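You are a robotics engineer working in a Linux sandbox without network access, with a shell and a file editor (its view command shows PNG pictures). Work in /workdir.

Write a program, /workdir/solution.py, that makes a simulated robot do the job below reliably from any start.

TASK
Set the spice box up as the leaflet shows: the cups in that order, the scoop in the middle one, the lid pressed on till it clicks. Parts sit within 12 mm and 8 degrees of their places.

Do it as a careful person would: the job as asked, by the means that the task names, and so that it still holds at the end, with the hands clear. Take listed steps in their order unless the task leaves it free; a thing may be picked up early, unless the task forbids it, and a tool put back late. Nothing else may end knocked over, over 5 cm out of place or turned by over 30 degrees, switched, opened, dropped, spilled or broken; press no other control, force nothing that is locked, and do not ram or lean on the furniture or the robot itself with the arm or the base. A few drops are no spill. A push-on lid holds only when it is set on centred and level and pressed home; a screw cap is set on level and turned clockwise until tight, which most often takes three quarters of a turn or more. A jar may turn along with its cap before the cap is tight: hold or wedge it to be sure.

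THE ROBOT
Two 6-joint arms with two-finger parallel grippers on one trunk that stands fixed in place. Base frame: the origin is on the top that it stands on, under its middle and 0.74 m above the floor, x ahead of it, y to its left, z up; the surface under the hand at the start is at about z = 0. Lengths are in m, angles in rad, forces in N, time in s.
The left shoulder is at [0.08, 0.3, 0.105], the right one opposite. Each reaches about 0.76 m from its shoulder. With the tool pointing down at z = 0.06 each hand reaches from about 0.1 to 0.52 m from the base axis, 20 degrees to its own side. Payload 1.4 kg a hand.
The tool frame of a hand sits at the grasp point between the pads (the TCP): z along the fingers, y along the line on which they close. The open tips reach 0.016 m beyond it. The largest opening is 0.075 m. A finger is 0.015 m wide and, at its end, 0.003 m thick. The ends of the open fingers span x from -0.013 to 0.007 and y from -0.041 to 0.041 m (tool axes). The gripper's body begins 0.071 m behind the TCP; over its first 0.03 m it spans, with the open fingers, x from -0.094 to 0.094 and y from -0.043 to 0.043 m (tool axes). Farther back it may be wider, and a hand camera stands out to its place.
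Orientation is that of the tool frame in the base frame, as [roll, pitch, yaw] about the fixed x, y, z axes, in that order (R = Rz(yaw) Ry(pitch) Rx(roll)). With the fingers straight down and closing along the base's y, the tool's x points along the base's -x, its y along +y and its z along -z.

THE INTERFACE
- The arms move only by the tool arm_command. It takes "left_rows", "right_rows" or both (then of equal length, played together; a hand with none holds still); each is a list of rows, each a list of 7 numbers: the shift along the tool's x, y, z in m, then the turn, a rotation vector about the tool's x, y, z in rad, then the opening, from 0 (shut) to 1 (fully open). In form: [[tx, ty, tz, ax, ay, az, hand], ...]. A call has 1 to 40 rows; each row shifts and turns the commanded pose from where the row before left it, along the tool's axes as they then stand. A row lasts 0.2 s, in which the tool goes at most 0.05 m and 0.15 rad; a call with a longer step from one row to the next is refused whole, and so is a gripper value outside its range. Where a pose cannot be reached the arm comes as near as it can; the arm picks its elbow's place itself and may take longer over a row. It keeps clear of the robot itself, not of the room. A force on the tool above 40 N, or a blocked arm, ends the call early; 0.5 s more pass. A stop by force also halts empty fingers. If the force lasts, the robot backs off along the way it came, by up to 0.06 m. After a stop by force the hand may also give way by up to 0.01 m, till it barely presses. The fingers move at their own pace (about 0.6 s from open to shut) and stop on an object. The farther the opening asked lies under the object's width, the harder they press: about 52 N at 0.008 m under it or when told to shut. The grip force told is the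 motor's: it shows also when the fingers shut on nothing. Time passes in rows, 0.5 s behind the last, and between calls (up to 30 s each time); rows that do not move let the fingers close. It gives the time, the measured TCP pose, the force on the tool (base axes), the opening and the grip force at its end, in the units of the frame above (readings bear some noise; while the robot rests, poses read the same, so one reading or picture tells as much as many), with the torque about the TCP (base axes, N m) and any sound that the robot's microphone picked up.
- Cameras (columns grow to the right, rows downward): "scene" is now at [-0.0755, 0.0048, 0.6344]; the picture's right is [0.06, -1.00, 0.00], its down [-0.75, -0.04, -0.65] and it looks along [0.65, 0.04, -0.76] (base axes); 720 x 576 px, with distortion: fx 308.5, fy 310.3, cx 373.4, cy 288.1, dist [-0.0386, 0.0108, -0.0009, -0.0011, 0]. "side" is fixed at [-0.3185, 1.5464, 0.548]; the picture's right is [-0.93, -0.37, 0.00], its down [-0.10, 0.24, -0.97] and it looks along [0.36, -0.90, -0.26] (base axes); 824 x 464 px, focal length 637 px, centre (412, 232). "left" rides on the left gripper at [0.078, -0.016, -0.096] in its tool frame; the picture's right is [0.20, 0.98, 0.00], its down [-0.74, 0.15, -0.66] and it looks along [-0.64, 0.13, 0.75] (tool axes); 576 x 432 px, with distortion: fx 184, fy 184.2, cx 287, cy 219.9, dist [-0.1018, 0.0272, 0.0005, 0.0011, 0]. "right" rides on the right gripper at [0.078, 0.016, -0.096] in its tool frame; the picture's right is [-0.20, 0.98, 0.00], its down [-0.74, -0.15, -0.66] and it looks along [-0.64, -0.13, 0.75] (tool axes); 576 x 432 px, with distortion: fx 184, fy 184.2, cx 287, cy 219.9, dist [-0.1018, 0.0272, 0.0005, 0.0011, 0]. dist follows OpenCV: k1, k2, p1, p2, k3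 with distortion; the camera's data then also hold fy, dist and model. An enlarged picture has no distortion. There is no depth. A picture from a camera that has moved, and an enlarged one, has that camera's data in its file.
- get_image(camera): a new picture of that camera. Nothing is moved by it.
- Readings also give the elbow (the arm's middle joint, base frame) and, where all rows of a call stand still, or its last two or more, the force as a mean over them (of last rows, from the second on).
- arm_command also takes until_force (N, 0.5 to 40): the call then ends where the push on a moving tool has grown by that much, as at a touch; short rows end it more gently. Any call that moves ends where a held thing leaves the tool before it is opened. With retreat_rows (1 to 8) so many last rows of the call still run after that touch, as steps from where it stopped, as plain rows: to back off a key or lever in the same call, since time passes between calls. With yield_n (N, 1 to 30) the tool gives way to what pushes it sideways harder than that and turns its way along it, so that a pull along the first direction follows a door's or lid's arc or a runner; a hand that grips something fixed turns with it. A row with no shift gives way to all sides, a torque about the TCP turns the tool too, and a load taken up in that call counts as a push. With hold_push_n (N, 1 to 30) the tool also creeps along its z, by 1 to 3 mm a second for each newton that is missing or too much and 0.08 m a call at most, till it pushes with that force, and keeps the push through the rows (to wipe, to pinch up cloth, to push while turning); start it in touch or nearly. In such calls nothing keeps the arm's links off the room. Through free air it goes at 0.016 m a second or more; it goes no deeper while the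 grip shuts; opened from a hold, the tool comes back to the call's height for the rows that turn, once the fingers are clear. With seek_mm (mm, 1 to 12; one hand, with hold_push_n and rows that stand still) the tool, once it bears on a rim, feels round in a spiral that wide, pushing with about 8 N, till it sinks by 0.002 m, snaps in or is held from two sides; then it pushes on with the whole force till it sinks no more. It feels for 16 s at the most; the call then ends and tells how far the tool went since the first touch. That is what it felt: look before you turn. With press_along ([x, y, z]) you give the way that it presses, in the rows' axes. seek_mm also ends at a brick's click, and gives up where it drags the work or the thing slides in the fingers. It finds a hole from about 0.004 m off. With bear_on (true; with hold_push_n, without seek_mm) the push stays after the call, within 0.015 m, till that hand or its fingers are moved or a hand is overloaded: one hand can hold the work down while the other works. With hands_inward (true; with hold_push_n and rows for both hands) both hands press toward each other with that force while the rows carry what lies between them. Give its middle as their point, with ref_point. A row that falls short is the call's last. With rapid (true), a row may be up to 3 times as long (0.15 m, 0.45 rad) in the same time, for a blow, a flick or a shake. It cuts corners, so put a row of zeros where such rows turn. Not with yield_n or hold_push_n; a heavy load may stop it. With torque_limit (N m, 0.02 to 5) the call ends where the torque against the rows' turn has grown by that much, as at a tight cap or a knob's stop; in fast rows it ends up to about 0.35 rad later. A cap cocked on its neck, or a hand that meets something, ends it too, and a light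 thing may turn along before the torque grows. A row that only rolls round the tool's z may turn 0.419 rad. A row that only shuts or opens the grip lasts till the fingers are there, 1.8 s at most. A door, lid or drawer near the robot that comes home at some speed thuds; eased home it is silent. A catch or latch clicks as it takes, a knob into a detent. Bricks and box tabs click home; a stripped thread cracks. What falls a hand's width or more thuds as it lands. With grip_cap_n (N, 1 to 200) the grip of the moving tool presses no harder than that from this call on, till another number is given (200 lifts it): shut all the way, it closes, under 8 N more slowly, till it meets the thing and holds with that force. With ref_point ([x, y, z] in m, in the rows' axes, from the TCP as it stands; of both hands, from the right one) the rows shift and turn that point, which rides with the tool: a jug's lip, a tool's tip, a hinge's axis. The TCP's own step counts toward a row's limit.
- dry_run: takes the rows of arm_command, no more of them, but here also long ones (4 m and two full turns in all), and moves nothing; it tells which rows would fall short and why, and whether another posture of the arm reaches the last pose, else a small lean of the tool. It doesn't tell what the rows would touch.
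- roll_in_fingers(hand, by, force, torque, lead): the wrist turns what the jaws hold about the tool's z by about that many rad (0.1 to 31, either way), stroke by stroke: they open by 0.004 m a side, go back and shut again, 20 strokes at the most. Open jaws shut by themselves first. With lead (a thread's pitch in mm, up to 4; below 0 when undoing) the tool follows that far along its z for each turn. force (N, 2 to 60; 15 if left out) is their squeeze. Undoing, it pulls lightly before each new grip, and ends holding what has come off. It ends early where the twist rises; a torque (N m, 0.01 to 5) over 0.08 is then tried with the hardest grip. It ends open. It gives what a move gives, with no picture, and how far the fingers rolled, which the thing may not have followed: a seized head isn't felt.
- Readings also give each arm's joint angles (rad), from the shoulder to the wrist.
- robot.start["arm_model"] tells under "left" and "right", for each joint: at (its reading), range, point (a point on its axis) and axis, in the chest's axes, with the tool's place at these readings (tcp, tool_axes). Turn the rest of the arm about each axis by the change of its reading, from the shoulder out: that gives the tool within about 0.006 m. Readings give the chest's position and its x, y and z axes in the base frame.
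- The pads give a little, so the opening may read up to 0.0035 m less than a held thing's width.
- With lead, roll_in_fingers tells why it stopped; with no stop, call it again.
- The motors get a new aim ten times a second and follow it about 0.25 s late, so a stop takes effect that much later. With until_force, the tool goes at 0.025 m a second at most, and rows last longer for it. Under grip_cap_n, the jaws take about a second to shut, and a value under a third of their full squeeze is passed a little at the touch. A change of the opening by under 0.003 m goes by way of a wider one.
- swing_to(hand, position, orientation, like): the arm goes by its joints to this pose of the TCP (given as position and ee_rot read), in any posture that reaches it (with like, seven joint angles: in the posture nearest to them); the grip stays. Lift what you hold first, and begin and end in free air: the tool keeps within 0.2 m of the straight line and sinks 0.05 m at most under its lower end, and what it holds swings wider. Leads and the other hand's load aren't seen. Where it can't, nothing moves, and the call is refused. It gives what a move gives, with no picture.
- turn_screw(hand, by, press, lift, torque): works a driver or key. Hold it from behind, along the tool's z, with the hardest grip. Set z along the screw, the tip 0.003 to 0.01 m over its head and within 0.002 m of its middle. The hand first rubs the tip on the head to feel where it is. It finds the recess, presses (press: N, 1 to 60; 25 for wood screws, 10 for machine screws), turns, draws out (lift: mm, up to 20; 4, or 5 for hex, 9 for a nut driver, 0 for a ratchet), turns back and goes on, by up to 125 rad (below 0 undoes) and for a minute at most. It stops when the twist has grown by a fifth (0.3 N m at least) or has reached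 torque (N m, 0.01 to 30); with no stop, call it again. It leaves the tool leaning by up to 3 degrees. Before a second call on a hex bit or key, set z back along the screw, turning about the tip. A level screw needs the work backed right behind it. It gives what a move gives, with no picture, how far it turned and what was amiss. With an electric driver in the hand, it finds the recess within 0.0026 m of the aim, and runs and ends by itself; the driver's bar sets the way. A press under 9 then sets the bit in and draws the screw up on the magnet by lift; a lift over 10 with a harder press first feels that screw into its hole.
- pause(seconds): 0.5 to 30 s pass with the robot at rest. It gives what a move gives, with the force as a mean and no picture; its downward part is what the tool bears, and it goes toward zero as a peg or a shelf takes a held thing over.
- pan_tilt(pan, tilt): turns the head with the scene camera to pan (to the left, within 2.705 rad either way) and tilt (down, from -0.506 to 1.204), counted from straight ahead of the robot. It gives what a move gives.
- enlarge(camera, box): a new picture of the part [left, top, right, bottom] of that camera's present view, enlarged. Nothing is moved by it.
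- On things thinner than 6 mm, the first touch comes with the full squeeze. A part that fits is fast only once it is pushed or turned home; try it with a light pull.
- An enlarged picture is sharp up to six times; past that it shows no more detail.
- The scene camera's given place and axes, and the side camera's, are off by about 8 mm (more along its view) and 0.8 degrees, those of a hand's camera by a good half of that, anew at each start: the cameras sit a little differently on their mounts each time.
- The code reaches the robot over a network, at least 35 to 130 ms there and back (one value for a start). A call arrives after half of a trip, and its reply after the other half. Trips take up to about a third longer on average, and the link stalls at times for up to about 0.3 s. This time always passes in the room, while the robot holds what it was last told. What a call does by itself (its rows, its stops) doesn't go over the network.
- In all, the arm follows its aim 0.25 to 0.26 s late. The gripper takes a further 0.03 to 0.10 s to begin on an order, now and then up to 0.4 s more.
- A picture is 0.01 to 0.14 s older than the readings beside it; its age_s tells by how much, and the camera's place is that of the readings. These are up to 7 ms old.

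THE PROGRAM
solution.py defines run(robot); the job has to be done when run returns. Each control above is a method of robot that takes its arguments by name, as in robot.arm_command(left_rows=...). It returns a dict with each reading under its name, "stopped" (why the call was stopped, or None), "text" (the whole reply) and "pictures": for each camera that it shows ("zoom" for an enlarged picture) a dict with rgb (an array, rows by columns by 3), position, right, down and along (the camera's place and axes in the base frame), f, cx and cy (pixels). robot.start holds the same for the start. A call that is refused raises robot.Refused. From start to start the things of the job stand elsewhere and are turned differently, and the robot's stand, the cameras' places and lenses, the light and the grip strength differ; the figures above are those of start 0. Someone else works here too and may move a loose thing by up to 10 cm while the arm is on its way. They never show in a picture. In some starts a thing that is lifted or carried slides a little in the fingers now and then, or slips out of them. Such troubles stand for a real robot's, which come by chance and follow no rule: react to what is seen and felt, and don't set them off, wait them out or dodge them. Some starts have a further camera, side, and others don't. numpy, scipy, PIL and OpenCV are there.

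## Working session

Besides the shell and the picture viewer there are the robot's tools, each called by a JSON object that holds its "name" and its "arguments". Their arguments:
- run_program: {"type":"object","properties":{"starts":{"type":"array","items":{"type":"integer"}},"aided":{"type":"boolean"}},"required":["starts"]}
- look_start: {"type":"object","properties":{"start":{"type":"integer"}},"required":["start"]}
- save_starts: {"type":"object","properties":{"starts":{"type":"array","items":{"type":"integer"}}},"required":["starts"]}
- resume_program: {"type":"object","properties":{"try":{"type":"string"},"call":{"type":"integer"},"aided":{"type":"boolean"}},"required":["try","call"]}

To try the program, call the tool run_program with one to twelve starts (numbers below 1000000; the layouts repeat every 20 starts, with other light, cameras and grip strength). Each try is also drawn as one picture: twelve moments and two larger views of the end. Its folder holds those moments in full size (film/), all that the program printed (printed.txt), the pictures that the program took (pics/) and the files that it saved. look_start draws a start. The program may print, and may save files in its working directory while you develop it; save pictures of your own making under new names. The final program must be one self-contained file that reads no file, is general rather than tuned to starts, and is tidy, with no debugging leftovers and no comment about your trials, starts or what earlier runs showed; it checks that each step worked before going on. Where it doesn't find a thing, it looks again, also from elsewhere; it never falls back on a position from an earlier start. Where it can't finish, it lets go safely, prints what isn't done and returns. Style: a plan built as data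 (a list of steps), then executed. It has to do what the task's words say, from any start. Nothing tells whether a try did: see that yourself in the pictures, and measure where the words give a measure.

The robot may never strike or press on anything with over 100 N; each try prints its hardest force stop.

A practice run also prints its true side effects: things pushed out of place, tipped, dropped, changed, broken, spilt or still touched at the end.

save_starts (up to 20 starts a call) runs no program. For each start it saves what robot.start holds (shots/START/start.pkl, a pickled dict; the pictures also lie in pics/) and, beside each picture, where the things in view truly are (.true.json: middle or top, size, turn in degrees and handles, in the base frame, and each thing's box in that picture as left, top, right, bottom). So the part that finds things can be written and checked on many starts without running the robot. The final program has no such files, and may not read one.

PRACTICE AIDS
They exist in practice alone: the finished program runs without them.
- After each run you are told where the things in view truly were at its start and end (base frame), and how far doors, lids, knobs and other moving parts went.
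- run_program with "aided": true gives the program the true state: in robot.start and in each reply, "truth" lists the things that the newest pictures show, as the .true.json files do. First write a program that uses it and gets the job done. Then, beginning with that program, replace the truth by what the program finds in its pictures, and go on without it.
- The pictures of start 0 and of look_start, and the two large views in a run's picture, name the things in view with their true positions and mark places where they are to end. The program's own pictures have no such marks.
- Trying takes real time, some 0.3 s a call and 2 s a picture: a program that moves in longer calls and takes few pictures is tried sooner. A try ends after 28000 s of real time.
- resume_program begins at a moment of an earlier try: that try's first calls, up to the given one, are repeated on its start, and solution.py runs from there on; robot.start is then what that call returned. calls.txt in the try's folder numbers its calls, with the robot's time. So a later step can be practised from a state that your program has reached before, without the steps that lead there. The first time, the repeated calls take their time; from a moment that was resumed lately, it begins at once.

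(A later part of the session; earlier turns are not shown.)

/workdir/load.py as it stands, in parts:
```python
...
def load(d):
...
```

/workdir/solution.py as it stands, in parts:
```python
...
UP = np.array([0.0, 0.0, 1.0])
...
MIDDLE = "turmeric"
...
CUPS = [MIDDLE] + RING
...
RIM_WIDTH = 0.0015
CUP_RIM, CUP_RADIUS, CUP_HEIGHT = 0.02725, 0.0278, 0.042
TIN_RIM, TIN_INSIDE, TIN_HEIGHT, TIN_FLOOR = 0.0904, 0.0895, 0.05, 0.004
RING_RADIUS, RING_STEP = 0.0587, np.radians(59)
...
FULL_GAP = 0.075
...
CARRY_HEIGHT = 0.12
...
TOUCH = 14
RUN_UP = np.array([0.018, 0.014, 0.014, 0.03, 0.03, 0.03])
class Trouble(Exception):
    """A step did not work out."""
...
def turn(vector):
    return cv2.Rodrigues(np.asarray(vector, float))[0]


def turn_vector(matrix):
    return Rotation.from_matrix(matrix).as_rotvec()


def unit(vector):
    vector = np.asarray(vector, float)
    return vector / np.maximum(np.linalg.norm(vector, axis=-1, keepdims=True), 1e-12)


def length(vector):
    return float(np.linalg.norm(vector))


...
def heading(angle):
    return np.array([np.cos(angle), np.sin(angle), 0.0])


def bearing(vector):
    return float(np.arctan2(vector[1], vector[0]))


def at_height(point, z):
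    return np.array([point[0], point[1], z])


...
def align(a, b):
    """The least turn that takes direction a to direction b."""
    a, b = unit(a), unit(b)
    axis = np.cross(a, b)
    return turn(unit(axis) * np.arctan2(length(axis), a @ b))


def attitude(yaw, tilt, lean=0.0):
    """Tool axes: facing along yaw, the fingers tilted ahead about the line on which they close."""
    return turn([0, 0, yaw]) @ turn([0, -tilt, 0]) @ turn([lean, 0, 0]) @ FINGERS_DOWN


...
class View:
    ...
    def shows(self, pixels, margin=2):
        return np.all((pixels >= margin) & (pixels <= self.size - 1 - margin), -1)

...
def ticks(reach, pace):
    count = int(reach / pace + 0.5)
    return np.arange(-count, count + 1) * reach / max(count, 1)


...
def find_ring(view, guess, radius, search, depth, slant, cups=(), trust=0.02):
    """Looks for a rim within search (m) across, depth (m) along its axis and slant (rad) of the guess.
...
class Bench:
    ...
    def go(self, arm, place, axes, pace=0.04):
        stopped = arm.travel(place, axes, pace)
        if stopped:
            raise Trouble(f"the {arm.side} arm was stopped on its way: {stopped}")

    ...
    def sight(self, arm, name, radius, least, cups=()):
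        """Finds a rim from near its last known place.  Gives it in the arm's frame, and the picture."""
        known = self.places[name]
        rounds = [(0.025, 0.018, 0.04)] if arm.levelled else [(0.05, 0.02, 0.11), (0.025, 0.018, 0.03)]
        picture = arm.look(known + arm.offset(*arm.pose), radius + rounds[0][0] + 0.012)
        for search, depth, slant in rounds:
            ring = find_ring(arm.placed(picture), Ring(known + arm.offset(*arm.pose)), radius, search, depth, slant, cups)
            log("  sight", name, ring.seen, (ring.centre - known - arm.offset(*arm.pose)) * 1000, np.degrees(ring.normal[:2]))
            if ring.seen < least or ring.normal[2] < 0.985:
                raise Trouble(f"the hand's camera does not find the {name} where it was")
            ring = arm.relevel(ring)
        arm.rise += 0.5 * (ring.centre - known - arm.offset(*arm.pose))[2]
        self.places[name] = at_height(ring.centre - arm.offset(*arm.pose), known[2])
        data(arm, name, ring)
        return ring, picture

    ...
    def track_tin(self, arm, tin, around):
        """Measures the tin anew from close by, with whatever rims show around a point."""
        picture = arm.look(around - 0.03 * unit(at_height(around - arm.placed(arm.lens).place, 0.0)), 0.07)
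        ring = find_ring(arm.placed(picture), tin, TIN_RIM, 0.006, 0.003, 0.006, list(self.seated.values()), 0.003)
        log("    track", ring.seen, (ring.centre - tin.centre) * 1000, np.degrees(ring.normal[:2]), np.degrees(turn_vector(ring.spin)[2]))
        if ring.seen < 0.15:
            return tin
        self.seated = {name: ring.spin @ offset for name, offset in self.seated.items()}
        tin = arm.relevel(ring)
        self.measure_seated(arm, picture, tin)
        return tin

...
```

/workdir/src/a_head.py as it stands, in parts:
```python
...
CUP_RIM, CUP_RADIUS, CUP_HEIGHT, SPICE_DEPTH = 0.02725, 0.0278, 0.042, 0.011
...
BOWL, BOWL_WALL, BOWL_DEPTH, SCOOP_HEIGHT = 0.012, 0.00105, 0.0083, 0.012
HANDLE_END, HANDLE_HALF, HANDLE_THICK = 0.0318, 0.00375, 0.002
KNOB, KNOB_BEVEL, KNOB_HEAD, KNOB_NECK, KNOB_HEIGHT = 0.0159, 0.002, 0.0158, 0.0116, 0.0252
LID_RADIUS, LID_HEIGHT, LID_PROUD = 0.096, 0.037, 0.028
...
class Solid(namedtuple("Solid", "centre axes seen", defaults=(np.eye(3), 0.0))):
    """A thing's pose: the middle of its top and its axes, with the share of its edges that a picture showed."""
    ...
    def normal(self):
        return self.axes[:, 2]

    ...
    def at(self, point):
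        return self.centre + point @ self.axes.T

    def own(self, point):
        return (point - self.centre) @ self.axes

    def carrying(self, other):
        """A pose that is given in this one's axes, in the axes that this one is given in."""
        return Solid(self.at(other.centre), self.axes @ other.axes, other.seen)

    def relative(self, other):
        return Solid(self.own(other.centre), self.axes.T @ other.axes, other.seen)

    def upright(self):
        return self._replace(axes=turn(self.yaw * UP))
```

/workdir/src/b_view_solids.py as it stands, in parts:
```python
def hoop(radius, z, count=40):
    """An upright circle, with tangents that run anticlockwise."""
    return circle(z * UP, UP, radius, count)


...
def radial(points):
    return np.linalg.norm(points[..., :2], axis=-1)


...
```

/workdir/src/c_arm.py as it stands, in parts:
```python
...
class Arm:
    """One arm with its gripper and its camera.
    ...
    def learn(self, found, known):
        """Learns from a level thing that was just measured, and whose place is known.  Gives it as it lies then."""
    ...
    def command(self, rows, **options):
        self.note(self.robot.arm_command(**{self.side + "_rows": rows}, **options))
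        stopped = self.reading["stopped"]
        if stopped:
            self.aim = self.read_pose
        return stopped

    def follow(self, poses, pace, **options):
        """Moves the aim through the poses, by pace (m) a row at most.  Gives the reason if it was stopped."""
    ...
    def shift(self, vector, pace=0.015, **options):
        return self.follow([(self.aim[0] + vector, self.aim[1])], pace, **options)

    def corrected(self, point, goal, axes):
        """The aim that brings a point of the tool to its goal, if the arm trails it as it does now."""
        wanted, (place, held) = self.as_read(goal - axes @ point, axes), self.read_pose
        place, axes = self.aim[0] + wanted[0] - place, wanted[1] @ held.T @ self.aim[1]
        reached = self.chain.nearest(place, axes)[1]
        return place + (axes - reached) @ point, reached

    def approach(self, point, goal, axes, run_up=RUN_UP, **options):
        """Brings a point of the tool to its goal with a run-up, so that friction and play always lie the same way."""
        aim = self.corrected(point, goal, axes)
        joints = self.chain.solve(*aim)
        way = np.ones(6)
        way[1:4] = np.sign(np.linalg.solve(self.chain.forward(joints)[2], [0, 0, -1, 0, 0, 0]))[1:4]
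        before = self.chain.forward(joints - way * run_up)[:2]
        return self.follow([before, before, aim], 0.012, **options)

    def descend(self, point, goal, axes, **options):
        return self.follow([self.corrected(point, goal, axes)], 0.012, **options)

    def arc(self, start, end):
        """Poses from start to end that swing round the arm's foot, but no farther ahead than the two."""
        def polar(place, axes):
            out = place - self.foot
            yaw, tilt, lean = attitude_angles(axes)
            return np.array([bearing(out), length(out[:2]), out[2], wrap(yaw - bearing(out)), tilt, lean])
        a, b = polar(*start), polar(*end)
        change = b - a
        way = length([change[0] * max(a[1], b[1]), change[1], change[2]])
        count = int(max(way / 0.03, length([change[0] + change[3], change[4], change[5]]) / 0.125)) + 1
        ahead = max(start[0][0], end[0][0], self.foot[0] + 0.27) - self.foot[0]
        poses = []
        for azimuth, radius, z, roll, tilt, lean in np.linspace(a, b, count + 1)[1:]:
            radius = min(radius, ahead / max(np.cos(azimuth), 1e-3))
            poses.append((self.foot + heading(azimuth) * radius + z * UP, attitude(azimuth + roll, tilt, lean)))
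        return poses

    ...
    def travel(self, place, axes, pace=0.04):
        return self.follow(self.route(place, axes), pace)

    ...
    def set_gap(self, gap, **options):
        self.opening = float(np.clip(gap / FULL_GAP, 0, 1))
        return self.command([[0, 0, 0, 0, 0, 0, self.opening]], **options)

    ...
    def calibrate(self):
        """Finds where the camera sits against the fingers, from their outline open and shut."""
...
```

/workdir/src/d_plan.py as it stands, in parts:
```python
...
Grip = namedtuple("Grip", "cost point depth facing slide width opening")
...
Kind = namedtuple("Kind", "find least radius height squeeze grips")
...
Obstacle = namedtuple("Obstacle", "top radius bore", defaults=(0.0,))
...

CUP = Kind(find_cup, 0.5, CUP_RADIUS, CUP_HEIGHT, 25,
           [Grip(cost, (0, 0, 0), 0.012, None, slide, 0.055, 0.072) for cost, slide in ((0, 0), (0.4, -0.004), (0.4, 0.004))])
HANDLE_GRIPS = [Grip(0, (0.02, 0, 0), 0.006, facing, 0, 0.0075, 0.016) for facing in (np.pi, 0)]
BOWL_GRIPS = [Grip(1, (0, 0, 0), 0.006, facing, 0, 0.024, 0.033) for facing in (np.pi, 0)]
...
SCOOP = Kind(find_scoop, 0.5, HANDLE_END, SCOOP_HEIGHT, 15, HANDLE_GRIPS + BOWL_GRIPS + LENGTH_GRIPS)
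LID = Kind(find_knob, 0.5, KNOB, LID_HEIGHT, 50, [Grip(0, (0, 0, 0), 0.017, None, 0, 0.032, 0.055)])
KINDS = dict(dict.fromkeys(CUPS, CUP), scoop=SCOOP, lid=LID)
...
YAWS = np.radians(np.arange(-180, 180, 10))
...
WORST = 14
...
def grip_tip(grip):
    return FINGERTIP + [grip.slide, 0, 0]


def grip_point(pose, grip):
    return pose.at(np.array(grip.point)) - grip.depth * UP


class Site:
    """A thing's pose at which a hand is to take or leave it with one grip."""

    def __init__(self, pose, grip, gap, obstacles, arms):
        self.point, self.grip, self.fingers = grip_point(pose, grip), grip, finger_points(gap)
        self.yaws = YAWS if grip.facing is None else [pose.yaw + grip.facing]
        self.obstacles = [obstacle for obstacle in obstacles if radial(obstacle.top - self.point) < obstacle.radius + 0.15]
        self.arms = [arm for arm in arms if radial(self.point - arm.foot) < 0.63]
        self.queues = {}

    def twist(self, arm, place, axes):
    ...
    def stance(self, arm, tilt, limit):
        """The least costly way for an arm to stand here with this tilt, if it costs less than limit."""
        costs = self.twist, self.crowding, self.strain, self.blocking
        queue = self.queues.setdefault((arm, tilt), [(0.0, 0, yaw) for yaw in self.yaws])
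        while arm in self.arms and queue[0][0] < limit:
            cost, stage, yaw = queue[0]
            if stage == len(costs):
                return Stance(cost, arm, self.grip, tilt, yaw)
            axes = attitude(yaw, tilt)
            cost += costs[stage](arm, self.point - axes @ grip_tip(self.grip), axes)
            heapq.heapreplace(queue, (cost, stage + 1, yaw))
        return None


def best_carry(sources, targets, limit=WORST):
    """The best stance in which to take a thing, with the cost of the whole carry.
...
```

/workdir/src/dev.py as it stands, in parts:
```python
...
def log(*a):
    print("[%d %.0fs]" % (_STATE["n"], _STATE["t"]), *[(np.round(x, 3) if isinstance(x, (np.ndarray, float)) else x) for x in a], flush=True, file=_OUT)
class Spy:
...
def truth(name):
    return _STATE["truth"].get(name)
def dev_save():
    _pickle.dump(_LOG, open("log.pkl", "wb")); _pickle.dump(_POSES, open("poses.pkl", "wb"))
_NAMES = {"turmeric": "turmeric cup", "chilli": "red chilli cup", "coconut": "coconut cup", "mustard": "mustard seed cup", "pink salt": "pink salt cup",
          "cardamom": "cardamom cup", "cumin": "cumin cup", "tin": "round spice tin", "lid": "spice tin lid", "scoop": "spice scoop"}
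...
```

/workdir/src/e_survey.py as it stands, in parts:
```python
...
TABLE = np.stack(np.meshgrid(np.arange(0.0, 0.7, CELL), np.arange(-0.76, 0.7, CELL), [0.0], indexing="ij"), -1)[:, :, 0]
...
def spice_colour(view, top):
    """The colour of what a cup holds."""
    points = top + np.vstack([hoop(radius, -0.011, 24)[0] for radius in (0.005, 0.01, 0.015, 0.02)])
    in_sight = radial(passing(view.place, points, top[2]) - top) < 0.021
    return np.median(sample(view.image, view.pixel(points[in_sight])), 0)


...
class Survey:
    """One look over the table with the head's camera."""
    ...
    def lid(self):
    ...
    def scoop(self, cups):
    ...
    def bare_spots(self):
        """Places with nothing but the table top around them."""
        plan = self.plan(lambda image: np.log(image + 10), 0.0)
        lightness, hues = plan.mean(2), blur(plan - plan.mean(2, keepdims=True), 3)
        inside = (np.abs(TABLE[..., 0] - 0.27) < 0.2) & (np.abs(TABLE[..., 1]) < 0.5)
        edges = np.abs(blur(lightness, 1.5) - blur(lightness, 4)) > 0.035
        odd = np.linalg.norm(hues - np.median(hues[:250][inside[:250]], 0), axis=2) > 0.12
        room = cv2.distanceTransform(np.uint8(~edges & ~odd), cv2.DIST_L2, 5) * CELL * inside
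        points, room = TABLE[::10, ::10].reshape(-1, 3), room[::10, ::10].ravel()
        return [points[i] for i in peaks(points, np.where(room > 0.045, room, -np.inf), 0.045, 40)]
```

View /workdir/pics/spots.png

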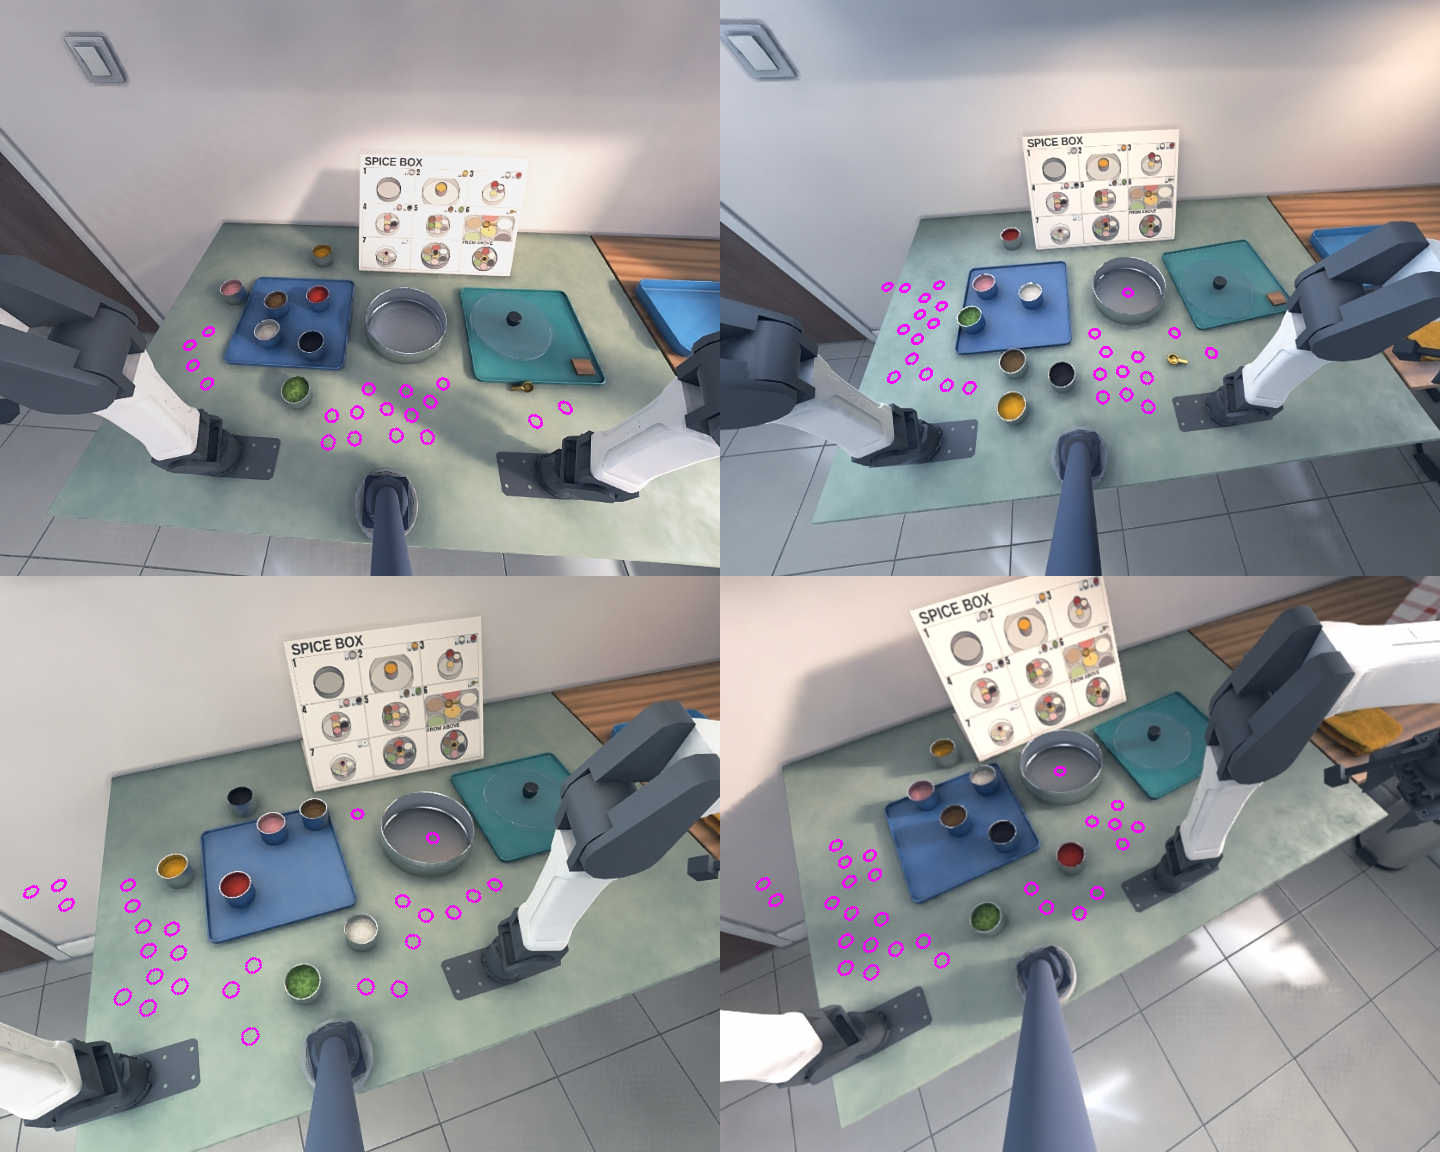

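```bash
cd /workdir && python - <<'E'
s=open('/workdir/src/e_survey.py').read()
s=s.replace("(np.abs(TABLE[..., 0] - 0.27) < 0.2) & (np.abs(TABLE[..., 1]) < 0.5)","(np.abs(TABLE[..., 0] - 0.27) < 0.16) & (np.abs(TABLE[..., 1]) < 0.32)").replace("0.045, 40)]","0.04, 30)]").replace("hoop(radius, -0.011, 24)","hoop(radius, -SPICE_DEPTH, 24)")
open('/workdir/src/e_survey.py','w').write(s)
s=open('/workdir/src/d_plan.py').read()
s=s.replace('''CUP = Kind(find_cup, 0.5, CUP_RADIUS, CUP_HEIGHT, 25,
           [Grip(cost, (0, 0, 0), 0.012, None, slide, 0.055, 0.072) for cost, slide in ((0, 0), (0.4, -0.004), (0.4, 0.004))])
''','''CUP_GRIPS = [Grip(cost, (0, 0, 0), 0.012, None, slide, 0.055, opening)
             for cost, slide, opening in ((0, 0, 0.072), (0.4, -0.004, 0.072), (0.4, 0.004, 0.072), (2, 0, 0.06))]
CUP = Kind(find_cup, 0.5, CUP_RADIUS, CUP_HEIGHT, 25, CUP_GRIPS)
''')
s=s.replace('''    def __init__(self, pose, grip, gap, obstacles, arms):
''','''    def __init__(self, pose, grip, gap, obstacles, arms, cost):
''').replace('''        self.queues = {}
''','''        self.cost, self.queues = cost, {}
        if grip.facing is not None:
            self.cost += (np.arcsin(pose.axes[2] @ heading(grip.facing + np.pi / 2)) / 0.25) ** 2
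''').replace("[(0.0, 0, yaw) for yaw in self.yaws]","[(self.cost, 0, yaw) for yaw in self.yaws]")
open('/workdir/src/d_plan.py','w').write(s)
E
cat > src/f_work.py <<'E'

# ---------------------------------------------------------------- the work

# What is in the fingers, how it was taken, and its pose in tool axes.
Load = namedtuple("Load", "name stance held")

# Where the cups' rims belong, from the middle of the tin's.
SUNK = (TIN_FLOOR + CUP_HEIGHT - TIN_HEIGHT) * UP
SLOTS = {MIDDLE: SUNK, **{name: SUNK + RING_RADIUS * heading(-index * np.pi / 3) for index, name in enumerate(RING)}}
# The scoop lies across the middle cup, on the spice, its handle to the right.
SCOOP_IN_CUP = Solid(np.array([0, (HANDLE_END - BOWL) / 2, SCOOP_HEIGHT - SPICE_DEPTH]), turn(-np.pi / 2 * UP))
# Where the arms wait while the head looks (azimuth to their own side, radius), and how far the head turns.
LOOKOUTS = [(1.9, 0.3, 0.0), (2.5, 0.3, 0.0), (0.9, 0.33, 0.0), (2.5, 0.3, -0.4), (2.5, 0.3, 0.4)]


class Bench:
    """The two arms and what is known of the things: their poses, and in seated those in the tin, in the tin's axes."""

    def __init__(self, robot):
        self.robot = robot
        self.arms = [Arm(robot, "left"), Arm(robot, "right")]
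        self.poses, self.seated, self.spots = {}, {}, []
        self.load, self.parked, self.spoilt = None, {}, []
        self.head = self.first_head = tuple(robot.start["head pan, tilt"])
        self.clicked = False

    # ------------------------------------------------------------ moving about

    def carries(self, arm):
        return self.load is not None and self.load.stance.arm is arm

    def go(self, arm, place, axes):
        stopped = arm.travel(place, axes, 0.03 if self.carries(arm) else 0.04)
        if stopped:
            raise Trouble(f"the {arm.side} arm was stopped on its way: {stopped}")

    def rise(self, arm):
        missing = CARRY_HEIGHT - arm.tool.centre[2]
        stopped = missing > 0.004 and arm.shift(missing * UP)
        if stopped:
            raise Trouble(f"the {arm.side} arm was stopped as it rose: {stopped}")

    def park(self, arm, azimuth=LOOKOUTS[0][0], radius=LOOKOUTS[0][1]):
        if self.parked.get(arm) != azimuth:
            yaw = azimuth * np.sign(arm.foot[1])
            tilt, height = (self.load.stance.tilt, CARRY_HEIGHT) if self.carries(arm) else (0.4, 0.2)
            self.rise(arm)
            self.go(arm, arm.foot + radius * heading(yaw) + height * UP, attitude(yaw, tilt))
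            self.parked[arm] = azimuth

    def use(self, arm):
        """Clears the way for an arm; the first time, it learns its errors from the tin."""
        for other in self.arms:
            if other is not arm and self.parked.get(other, 0) < 1.5:
                self.park(other)
        self.parked.pop(arm, None)
        if not arm.levelled:
            out = at_height(self.known("tin").centre - arm.foot, 0.0)
            self.go(arm, arm.foot + np.clip(length(out) - 0.07, 0.2, 0.44) * unit(out) + 0.15 * UP, attitude(bearing(out), 0.42))
            self.sight_tin(arm, 0.05, 0.13)
            self.sight_tin(arm)

    def hover(self, stance, point):
        axes = attitude(stance.yaw, stance.tilt)
        self.use(stance.arm)
        self.go(stance.arm, at_height(point - axes @ grip_tip(stance.grip), CARRY_HEIGHT), axes)

    # ------------------------------------------------------------ seeing from the head

    def known(self, name):
        if name not in self.poses:
            raise Trouble(f"the {name} is nowhere to be seen")
        return self.poses[name]

    def survey(self):
        """Looks over the table, with the arms and the head elsewhere as long as a loose thing is missing."""
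        things = [name for name in ["tin", *KINDS] if not self.load or name != self.load.name]
        found, self.spots = {}, []
        for azimuth, radius, pan in LOOKOUTS:
            for arm in self.arms:
                self.park(arm, azimuth, radius)
            head = self.first_head[0] + pan, self.first_head[1]
            if head != self.head:
                self.robot.pan_tilt(pan=head[0], tilt=head[1])
                self.head = head
            look = Survey(self.robot)
            self.spots = self.spots or look.bare_spots()
            if "tin" not in found:
                found.update(look.tin())
            for name, pose in look.cups([name for name in things if name in CUPS]).items():
                if name not in found and all(radial(pose.centre - found[cup].centre) > 0.04 for cup in CUPS if cup in found):
                    found[name] = pose
            if "lid" in things and "lid" not in found:
                found.update(look.lid())
            if "scoop" in things and "scoop" not in found and "scoop" not in self.seated:
                found.update(look.scoop([found[name].centre for name in CUPS if name in found]))
            if "tin" in found and all(name in found or name in self.seated for name in things):
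                break
        self.take_stock(found)

    def take_stock(self, found):
        """Takes over what the head found; the cups in the tin tell how the tin is turned."""
        self.poses = dict(found)
        tin = self.known("tin")
        inside = {name: tin.relative(found[name]) for name in CUPS
                  if name in found and radial(found[name].centre - tin.centre) < TIN_INSIDE}
        turns = [heading(bearing(inside[name].centre) - bearing(self.seated[name].centre))
                 for name in RING if name in inside and name in self.seated]
        self.poses["tin"] = tin = tin._replace(axes=turn(bearing(np.sum(turns, 0)) * UP) if turns else np.eye(3))
        self.seated = {name: pose for name, pose in self.seated.items() if name not in found}
        self.seated.update({name: Solid(at_height(tin.own(found[name].centre), SUNK[2])) for name in inside})
        self.place_seated()
        log("SURVEY", *["%s %s" % (n[:4], off_truth(n, p)) for n, p in self.poses.items()], "seated", list(self.seated), "spots", len(self.spots))

    def place_seated(self):
        self.poses.update({name: self.poses["tin"].carrying(pose) for name, pose in self.seated.items()})

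    # ------------------------------------------------------------ seeing from the hand

    def sight(self, arm, name, guess, search, slant):
        """Measures a loose thing."""
        kind = KINDS[name]
        found = kind.find(arm.look(guess.centre, kind.radius + search + 0.004), guess, search, slant)
        log("  sight", name, found.seen, (found.centre - guess.centre) * 1000, np.degrees(found.normal[:2]))
        if found.seen < kind.least or length(found.centre - guess.centre) > 2 * search:
            raise Trouble(f"the hand's camera does not find the {name} where it was")
        if kind is SCOOP:
            return found
        if found.slant > 0.2:
            raise Trouble(f"the {name} does not stand upright")
        if kind is LID:
            found = found.upright()
        return arm.learn(found, self.poses[name].centre)

    def seated_cups(self):
        return {name: pose.centre for name, pose in self.seated.items() if name in CUPS}

    def sight_tin(self, arm, search=0.02, slant=0.04):
        """Measures the tin and the cups in it from where all of its rim shows.  Gives the cups that showed."""
        known, cups = self.known("tin"), self.seated_cups()
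        view = arm.look(known.centre, TIN_RIM + search + 0.008)
        tin = find_ring(view, known, TIN_RIM, search, 0.8 * search, slant, list(cups.values()))
        log("  sight tin", tin.seen, (tin.centre - known.centre) * 1000, np.degrees(tin.normal[:2]), np.degrees(tin.yaw))
        if tin.seen < 0.45 + 0.1 * len(cups) or tin.slant > 0.22:
            raise Trouble("the hand's camera does not find the tin where it was")
        return self.accept_tin(arm, view, tin)

    def track_tin(self, arm, around, radius):
        """Measures the tin anew from close by, with whatever rims show around a point."""
        known = self.poses["tin"]
        view = arm.look(around, radius)
        tin = find_ring(view, known, TIN_RIM, 0.008, 0.005, 0.01, list(self.seated_cups().values()), 0.004)
        log("    track", tin.seen, (tin.centre - known.centre) * 1000, np.degrees(tin.normal[:2]), np.degrees(tin.yaw))
        if tin.seen < 0.3:
            raise Trouble("the tin is no longer under the hand")
        self.accept_tin(arm, view, tin)

    def accept_tin(self, arm, view, tin):
        shown = []
        for name, offset in self.seated_cups().items():
            cup = find_ring(view, tin.carrying(Solid(offset)), CUP_RIM, 0.007, 0.0, 0.003, trust=0.0004)
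            if cup.seen > 0.38:
                self.seated[name] = Solid(at_height(tin.own(cup.centre), SUNK[2]))
                shown.append(name)
        self.poses["tin"] = arm.learn(tin, at_height(self.poses["tin"].centre, TIN_HEIGHT)).upright()
        self.place_seated()
        return shown

    def overlook(self, stance):
        self.hover(stance, self.known("tin").centre - 0.065 * heading(stance.yaw))
        return self.sight_tin(stance.arm)

    def is_held(self):
        return -0.0045 < self.load.stance.arm.gap - self.load.stance.grip.width < 0.003

    def measure_load(self):
        """Measures how the thing sits in the fingers, since it may slide."""
        name, stance, held = self.load
        arm, kind = stance.arm, KINDS[name]
        if not self.is_held():
            raise Trouble(f"the {name} is not in the fingers")
        known = arm.tool.carrying(held)
        found = kind.find(arm.look(known.centre, kind.radius + 0.01), known, 0.007, 0.12)
        log("    held", name, found.seen, "gap", arm.gap * 1000, (arm.tool.own(found.centre) - held.centre) * 1000, np.degrees(turn_vector(held.axes.T @ arm.tool.relative(found).axes)), "true", off_truth(name, found))
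        if found.seen > 0.8 * kind.least:
            self.load = Load(name, stance, arm.tool.relative(found))
        elif kind is CUP:
            raise Trouble(f"the {name} does not show in the fingers")

    # ------------------------------------------------------------ where things go

    def slot(self, name):
        """A thing's place in the tin's axes.  A cup gives way a little to those that are in."""
        if name == "lid":
            return Solid(LID_PROUD * UP)
        if name == "scoop":
            return self.seated[MIDDLE].carrying(SCOOP_IN_CUP)
        trials = SLOTS[name] + [[x, y, 0] for x in ticks(0.005, 0.00025) for y in ticks(0.005, 0.00025)]
        gaps = [TIN_INSIDE - CUP_RADIUS - radial(trials)]
        gaps += [radial(trials - centre) - 2 * CUP_RADIUS for other, centre in self.seated_cups().items() if other != name]
        costs = 0.2 * radial(trials - SLOTS[name]) ** 2 + (np.maximum(0.003 - np.array(gaps), 0) ** 2).sum(0)
        return Solid(trials[np.argmin(costs)])

    def is_done(self, name):
        if name == "lid":
            return self.clicked
        if name not in self.seated:
            return False
        if name == "scoop":
            miss = self.slot(name).relative(self.seated[name])
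            return length(miss.centre) < 0.008 and length(turn_vector(miss.axes)) < np.radians(6)
        return radial(self.seated[name].centre - SLOTS[name]) < 0.007

    def obstacles(self, name):
        obstacles = []
        for other, pose in self.poses.items():
            if other == "tin":
                obstacles.append(Obstacle(pose.centre, TIN_RIM + 0.002, TIN_INSIDE))
            elif other == "lid" != name:
                obstacles += [Obstacle(pose.centre, KNOB), Obstacle(pose.centre - KNOB_HEIGHT * UP, LID_RADIUS)]
            elif other != name:
                hollow = (name, other) == ("scoop", MIDDLE)
                obstacles.append(Obstacle(pose.centre, KINDS[other].radius, hollow * (CUP_RIM - RIM_WIDTH / 2)))
        return obstacles

    def sites(self, name, pose, taking, grips=None):
        """The sites for taking or leaving a thing.  Beside the leaflet, behind the tin, only that side's arm goes."""
        x, y = pose.centre[0], pose.centre[1] - self.known("tin").centre[1]
        arms, obstacles = [arm for arm in self.arms if x < 0.495 or y * arm.foot[1] > 0], self.obstacles(name)
        return {grip: Site(pose, grip, grip.opening if taking else grip.width + 0.004, obstacles, arms,
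                           4 * self.spoilt.count(grip) if pose is self.poses.get(name) else 0)
                for grip in grips or KINDS[name].grips}

    def targets(self, name):
        return self.sites(name, self.known("tin").carrying(self.slot(name)), False, HANDLE_GRIPS if name == "scoop" else None)

    def rests(self, name):
        """Poses on the bare table from which a thing can be carried to its place, with the cost of that."""
        kind, targets, rests = KINDS[name], self.targets(name), []
        room = 0.012 + (LID_RADIUS if kind is LID else kind.radius)
        for spot in self.spots:
            near = min(radial(spot - foot) for foot in [np.zeros(3)] + [arm.foot for arm in self.arms])
            if near > 0.19 and all(radial(spot - top) > radius + room for top, radius, _ in self.obstacles(name)):
                for yaw in YAWS[::3] if kind is SCOOP else [0.0]:
                    pose = Solid(spot + kind.height * UP, turn(yaw * UP))
                    onward = best_carry(self.sites(name, pose, True, list(targets)), targets, 8)
                    if onward:
                        rests.append((onward.cost, pose))
        return sorted(rests, key=lambda rest: rest[0])

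    def plan_pickup(self, name):
        """How to take a thing: for its place if one arm can do that with ease, else for a rest on the way."""
        pose = self.known(name)
        sources = self.sites(name, pose, True)
        best = best_carry(sources, self.targets(name)) if pose.slant < 0.17 else None
        if not best or best.cost > 7:
            for onward, rest in self.rests(name):
                limit = (best.cost if best else 3 * WORST) - onward - 4
                leg = best_carry(sources, self.sites(name, rest, False), limit)
                best = leg._replace(cost=leg.cost + onward + 4) if leg else best
        if not best:
            raise Trouble(f"no grip takes the {name} on its way")
        return best

    def plan_delivery(self):
        """How to stand at the load's place, if it can be brought there as it is held."""
        name, stance, held = self.load
        site = self.targets(name).get(stance.grip)
        level = (attitude(0, stance.tilt) @ held.normal)[2] > np.cos(0.25)
        return site.stance(stance.arm, stance.tilt, WORST) if site and level else None

    def plan_rest(self):
        """Where and how to put the load down."""
        name, stance, _ = self.load
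        best, limit = None, 3 * WORST
        for onward, rest in self.rests(name):
            end = self.sites(name, rest, False, [stance.grip])[stance.grip].stance(stance.arm, stance.tilt, limit - onward)
            if end:
                best, limit = (end, rest), end.cost + onward
        if not best:
            raise Trouble(f"there is no room to put the {name} down")
        return best

    # ------------------------------------------------------------ taking and leaving

    def take(self, name, stance):
        """Steers the fingers round a thing, grips it and lifts it."""
        arm, grip, kind = stance.arm, stance.grip, KINDS[name]
        tip = grip_tip(grip)
        log("TAKE", name, arm.side, "cost %.1f tilt %.0f yaw %.0f" % (stance.cost, np.degrees(stance.tilt), np.degrees(stance.yaw)), grip)
        arm.opening = max(grip.opening, 0.05) / FULL_GAP
        self.use(arm)
        self.hover(stance, grip_point(self.poses[name], grip))
        found = self.sight(arm, name, self.poses[name], 0.03, 1.3 if kind is SCOOP else 0.05)
        for _ in range(4):
            axes = attitude(stance.yaw if grip.facing is None else found.yaw + grip.facing, stance.tilt)
            if arm.approach(tip, grip_point(found, grip) + (grip.depth + 0.014) * UP, axes):
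                raise Trouble(f"the fingers met something over the {name}")
            found = self.sight(arm, name, found, 0.012, 0.15 if kind is SCOOP else 0.03)
            if radial(grip_point(found, grip) - arm.tool.at(tip)) < min(0.003, 0.3 * (grip.opening - grip.width)):
                break
        self.poses[name] = found
        arm.set_gap(grip.opening)
        short = arm.lower(tip, grip_point(found, grip), axes)
        log("  down", name, "short", short * 1000, (arm.tool.at(tip) - grip_point(found, grip)) * 1000)
        if short > 0.35 * grip.depth:
            self.spoilt.append(grip)
            raise Trouble(f"the fingers met something beside the {name}")
        held = arm.tool.relative(found)
        if grip.facing is not None:
            held = held._replace(axes=align(held.axes @ heading(grip.facing + np.pi / 2), [0, 1, 0]) @ held.axes)
        held = held._replace(centre=held.centre - held.at(np.array(grip.point)) * [0, 1, 0])
        arm.set_gap(0.0, grip_cap_n=kind.squeeze)
        self.load = Load(name, stance, held)
        self.spoilt.append(grip)
        self.measure_load()
        self.seated.pop(name, None)
        del self.poses[name]
        self.rise(arm)
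        self.spoilt = []

    def load_pose(self):
        return self.load.stance.arm.tool.carrying(self.load.held)

    def bearing_load(self, stance, yaw):
        """The tool's axes that hold the load level (and turned to yaw, unless it is round), and its foot in them."""
        name, _, held = self.load
        axes = attitude(stance.yaw, stance.tilt)
        if (axes @ held.normal)[2] > np.cos(0.25):
            axes = align(axes @ held.normal, UP) @ axes
        if stance.grip.facing is not None:
            axes = turn((yaw - bearing(axes @ held.axes[:, 0])) * UP) @ axes
        return axes, held.centre - KINDS[name].height * axes.T @ UP

    def let_go(self):
        arm = self.load.stance.arm
        arm.set_gap(arm.gap + 0.006)
        self.load = None
        self.rise(arm)

    def set_down(self, stance, rest):
        """Lowers the load on the bare table till it touches."""
        name, arm = self.load.name, stance.arm
        log("REST", name, rest.centre, np.degrees(rest.yaw), np.degrees(stance.yaw))
        self.hover(stance, grip_point(rest, stance.grip))
        self.measure_load()
        axes, foot = self.bearing_load(stance, rest.yaw)
        if arm.approach(foot, at_height(rest.centre, 0.025), axes):
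            raise Trouble(f"the {name} met something over the table")
        short = arm.lower(foot, at_height(rest.centre, -0.015), axes)
        log("  touch at", short * 1000 - 15, arm.force, off_truth(name, self.load_pose()))
        if not self.is_held() or short > 0.03:
            raise Trouble(f"the {name} did not come down on the table")
        pose = self.load_pose().upright()
        self.poses[name] = pose._replace(centre=at_height(pose.centre, rest.centre[2]))
        self.let_go()

    def line_up(self, stance):
        """Brings the load just over its place in the tin, measuring both after each move."""
        name, arm = self.load.name, stance.arm
        for _ in range(6):
            tin, goal = self.poses["tin"], self.poses["tin"].carrying(self.slot(name))
            axes, foot = self.bearing_load(stance, goal.yaw)
            if arm.approach(foot, at_height(goal.centre, tin.centre[2] + 0.009), axes):
                raise Trouble(f"the {name} met something over the tin")
            self.measure_load()
            self.track_tin(arm, goal.centre - 0.03 * heading(stance.yaw) * (name != "lid"), 0.11 if name == "lid" else 0.075)
            goal, pose = self.poses["tin"].carrying(self.slot(name)), self.load_pose()
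            miss = radial(pose.at(-KINDS[name].height * UP) - goal.centre)
            log("  line", name, (pose.at(-KINDS[name].height * UP) - at_height(goal.centre, self.poses["tin"].centre[2])) * 1000, "slant", np.degrees(pose.slant), "true", in_tin(name))
            if miss < 0.0011 and pose.slant < 0.03:
                return
        if miss > 0.0025:
            raise Trouble(f"the {name} does not come over its place")

    def lower_load(self, stance):
        """Lowers the load into its place.  Gives by how much it stays short."""
        name = self.load.name
        goal = self.poses["tin"].carrying(self.slot(name))
        axes, foot = self.bearing_load(stance, goal.yaw)
        short = stance.arm.lower(foot, goal.centre - KINDS[name].height * UP, axes)
        log("  lowered", name, "short", short * 1000, stance.arm.force, "true", in_tin(name))
        if not self.is_held():
            raise Trouble(f"the {name} is not in the fingers")
        return short

    def seat(self, stance, slack):
        """Lines the load up and lowers it; where it stays more than slack (m) short, it is lined up anew."""
        self.overlook(stance)
        self.measure_load()
        for allowed in slack:
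            self.line_up(stance)
            if self.lower_load(stance) < allowed:
                return
            foot = self.load_pose().at(-KINDS[self.load.name].height * UP)
            stance.arm.shift((self.poses["tin"].centre[2] + 0.012 - foot[2]) * UP)
            self.measure_load()
        raise Trouble(f"the {self.load.name} does not go down into its place")

    def leave_cup(self, stance):
        name = self.load.name
        self.seat(stance, (0.005, 0.015, 0.015))
        self.seated[name] = Solid(at_height(self.poses["tin"].own(self.load_pose().centre), SUNK[2]))
        self.let_go()
        if name not in self.overlook(stance):
            del self.seated[name]
            raise Trouble(f"the {name} does not show in its place")
        log("  SEATED", name, (self.seated[name].centre - SLOTS[name]) * 1000, "true", in_tin(name))

    def leave_scoop(self, stance):
        self.seat(stance, (0.004, 0.004, 0.006))
        self.seated["scoop"] = self.poses["tin"].relative(self.load_pose())
        self.let_go()
        stance.arm.opening = 1.0
        self.overlook(stance)
        del self.seated["scoop"]
        found = self.sight(stance.arm, "scoop", self.poses["scoop"], 0.008, 0.4)
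        self.seated["scoop"] = self.poses["tin"].relative(found)
        self.place_seated()
        miss = self.slot("scoop").relative(self.seated["scoop"])
        log("  SEATED scoop", miss.centre * 1000, np.degrees(turn_vector(miss.axes)), "true", in_tin("scoop"))

    def leave_lid(self, stance):
        arm = stance.arm
        self.seat(stance, (0.006, 0.006, 0.006))
        for force in (15, 22, 30):
            arm.command([[0, 0, 0, 0, 0, 0, arm.opening]] * 10, hold_push_n=force, press_along=list(map(float, -arm.tool.axes[2])))
            log("  press", force, (self.poses["tin"].own(self.load_pose().centre)) * 1000, arm.force, "true", in_tin("lid"), arm.reading["text"][-300:])
        self.clicked = True
        self.let_go()
        self.overlook(stance)

    def put(self, name):
        """Carries a thing to its place in the tin, by way of the bare table where one grip cannot do it all."""
        leave = {"scoop": self.leave_scoop, "lid": self.leave_lid}.get(name, self.leave_cup)
        for _ in range(4):
            if not self.load:
                self.take(name, self.plan_pickup(name))
            stance = self.plan_delivery() if self.load.name == name else None
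            if stance:
                log("DELIVER", name, "cost %.1f yaw %.0f" % (stance.cost, np.degrees(stance.yaw)))
                return leave(stance)
            self.set_down(*self.plan_rest())
        raise Trouble(f"the {name} does not get to the tin")

    def recover(self):
        """After a trouble: frees the hands, unless one holds a thing well, and looks at everything anew."""
        if self.load and not self.is_held():
            self.seated.pop(self.load.name, None)
            self.load = None
        for arm in self.arms:
            if not self.carries(arm) and arm not in self.parked:
                arm.set_gap(arm.gap + 0.006)
        self.survey()
E
python - <<'E'
s=open('/workdir/src/c_arm.py').read()
a=s.index("    def descend("); b=s.index("    def arc(")
s=s[:a]+'''    def lower(self, point, goal, axes):
        """Lowers a point of the tool to its goal, or till it bears on something.  Gives by how much it stays short."""
        short = (self.tool.at(point) - goal)[2]
        for _ in range(3):
            before = short
            stopped = self.follow([self.corrected(point, goal, axes)], 0.012, until_force=TOUCH)
            short = (self.tool.at(point) - goal)[2]
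            if short < 0.0015 or before - short < 0.002 or stopped and "force" not in stopped:
                break
        return short

'''+s[b:]
s=s.replace("def approach(self, point, goal, axes, run_up=RUN_UP, **options):","def approach(self, point, goal, axes):").replace("way * run_up","way * RUN_UP").replace("[before, before, aim], 0.012, **options)","[before, before, aim], 0.012)")
open('/workdir/src/c_arm.py','w').write(s)
E
cat >> src/dev.py <<'E'
def true_pose(name):
    t = truth(_NAMES[name])
    if not t: return None
    c = np.array(t["centre"]); h = {"tin": .05, "lid": .037, "scoop": .012}.get(name, .042)
    return c + h / 2 * UP - (0.01 * heading(np.radians(t["yaw"])) if name == "scoop" else 0), t["yaw"], t["tilt"]
def off_truth(name, pose):
    t = true_pose(name)
    return "" if not t else "%s" % np.round((pose.centre - t[0]) * 1000).astype(int) + (" y%.0f/%.0f" % (np.degrees(pose.yaw), t[1]) if name == "scoop" else "") + (" t%.0f/%.0f" % (np.degrees(pose.slant), t[2]) if t[2] > 1 else "")
def in_tin(name):
    t = true_pose(name)
    return "" if not t else "%s tilt %d%s" % (np.round((t[0] - true_pose("tin")[0]) * 1000).astype(int), t[2], " yaw %d" % t[1] if name == "scoop" else "")
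E
cat > src/x_probe.py <<'E'
def run(robot):
    robot = Spy(robot)
    try:
        b = Bench(robot)
        for a in b.arms: a.calibrate()
        b.survey()
        setbacks = 0
        while setbacks < 4:
            pending = [n for n in ORDER if not b.is_done(n)]
            if not pending: break
            try:
                b.put(pending[0])
                if not b.is_done(pending[0]): raise Trouble("not in place")
            except Trouble as e:
                setbacks += 1
                log("TROUBLE", e)
                b.recover()
        for a in b.arms: b.park(a)
        robot.get_image(camera="scene")
        log("END", *["%s %s" % (n[:4], in_tin(n)) for n in ORDER])
    finally:
        dev_save()
ORDER = [MIDDLE, "scoop", "lid"]
E
./build.sh; python -m pyflakes solution.py 2>/dev/null | head; python - <<'E'
from lib import *
L,p=load('runs/013_start0'); print([k for k in L[0][2]], L[0][2].get('head pan, tilt'))
E
```

```text
['stopped', 'text', 't', 'left_position', 'left_ee_rot', 'left_ft_force', 'left_torque', 'left_grip_width', 'left_gripper_force', 'left_joint angles', 'left_elbow', 'right_position', 'right_ee_rot', 'right_ft_force', 'right_torque', 'right_grip_width', 'right_gripper_force', 'right_joint angles', 'right_elbow', 'chest position', 'chest axes', 'head pan, tilt', 'truth', 'pictures', 'arm_model'] [0.056, 0.857]
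```

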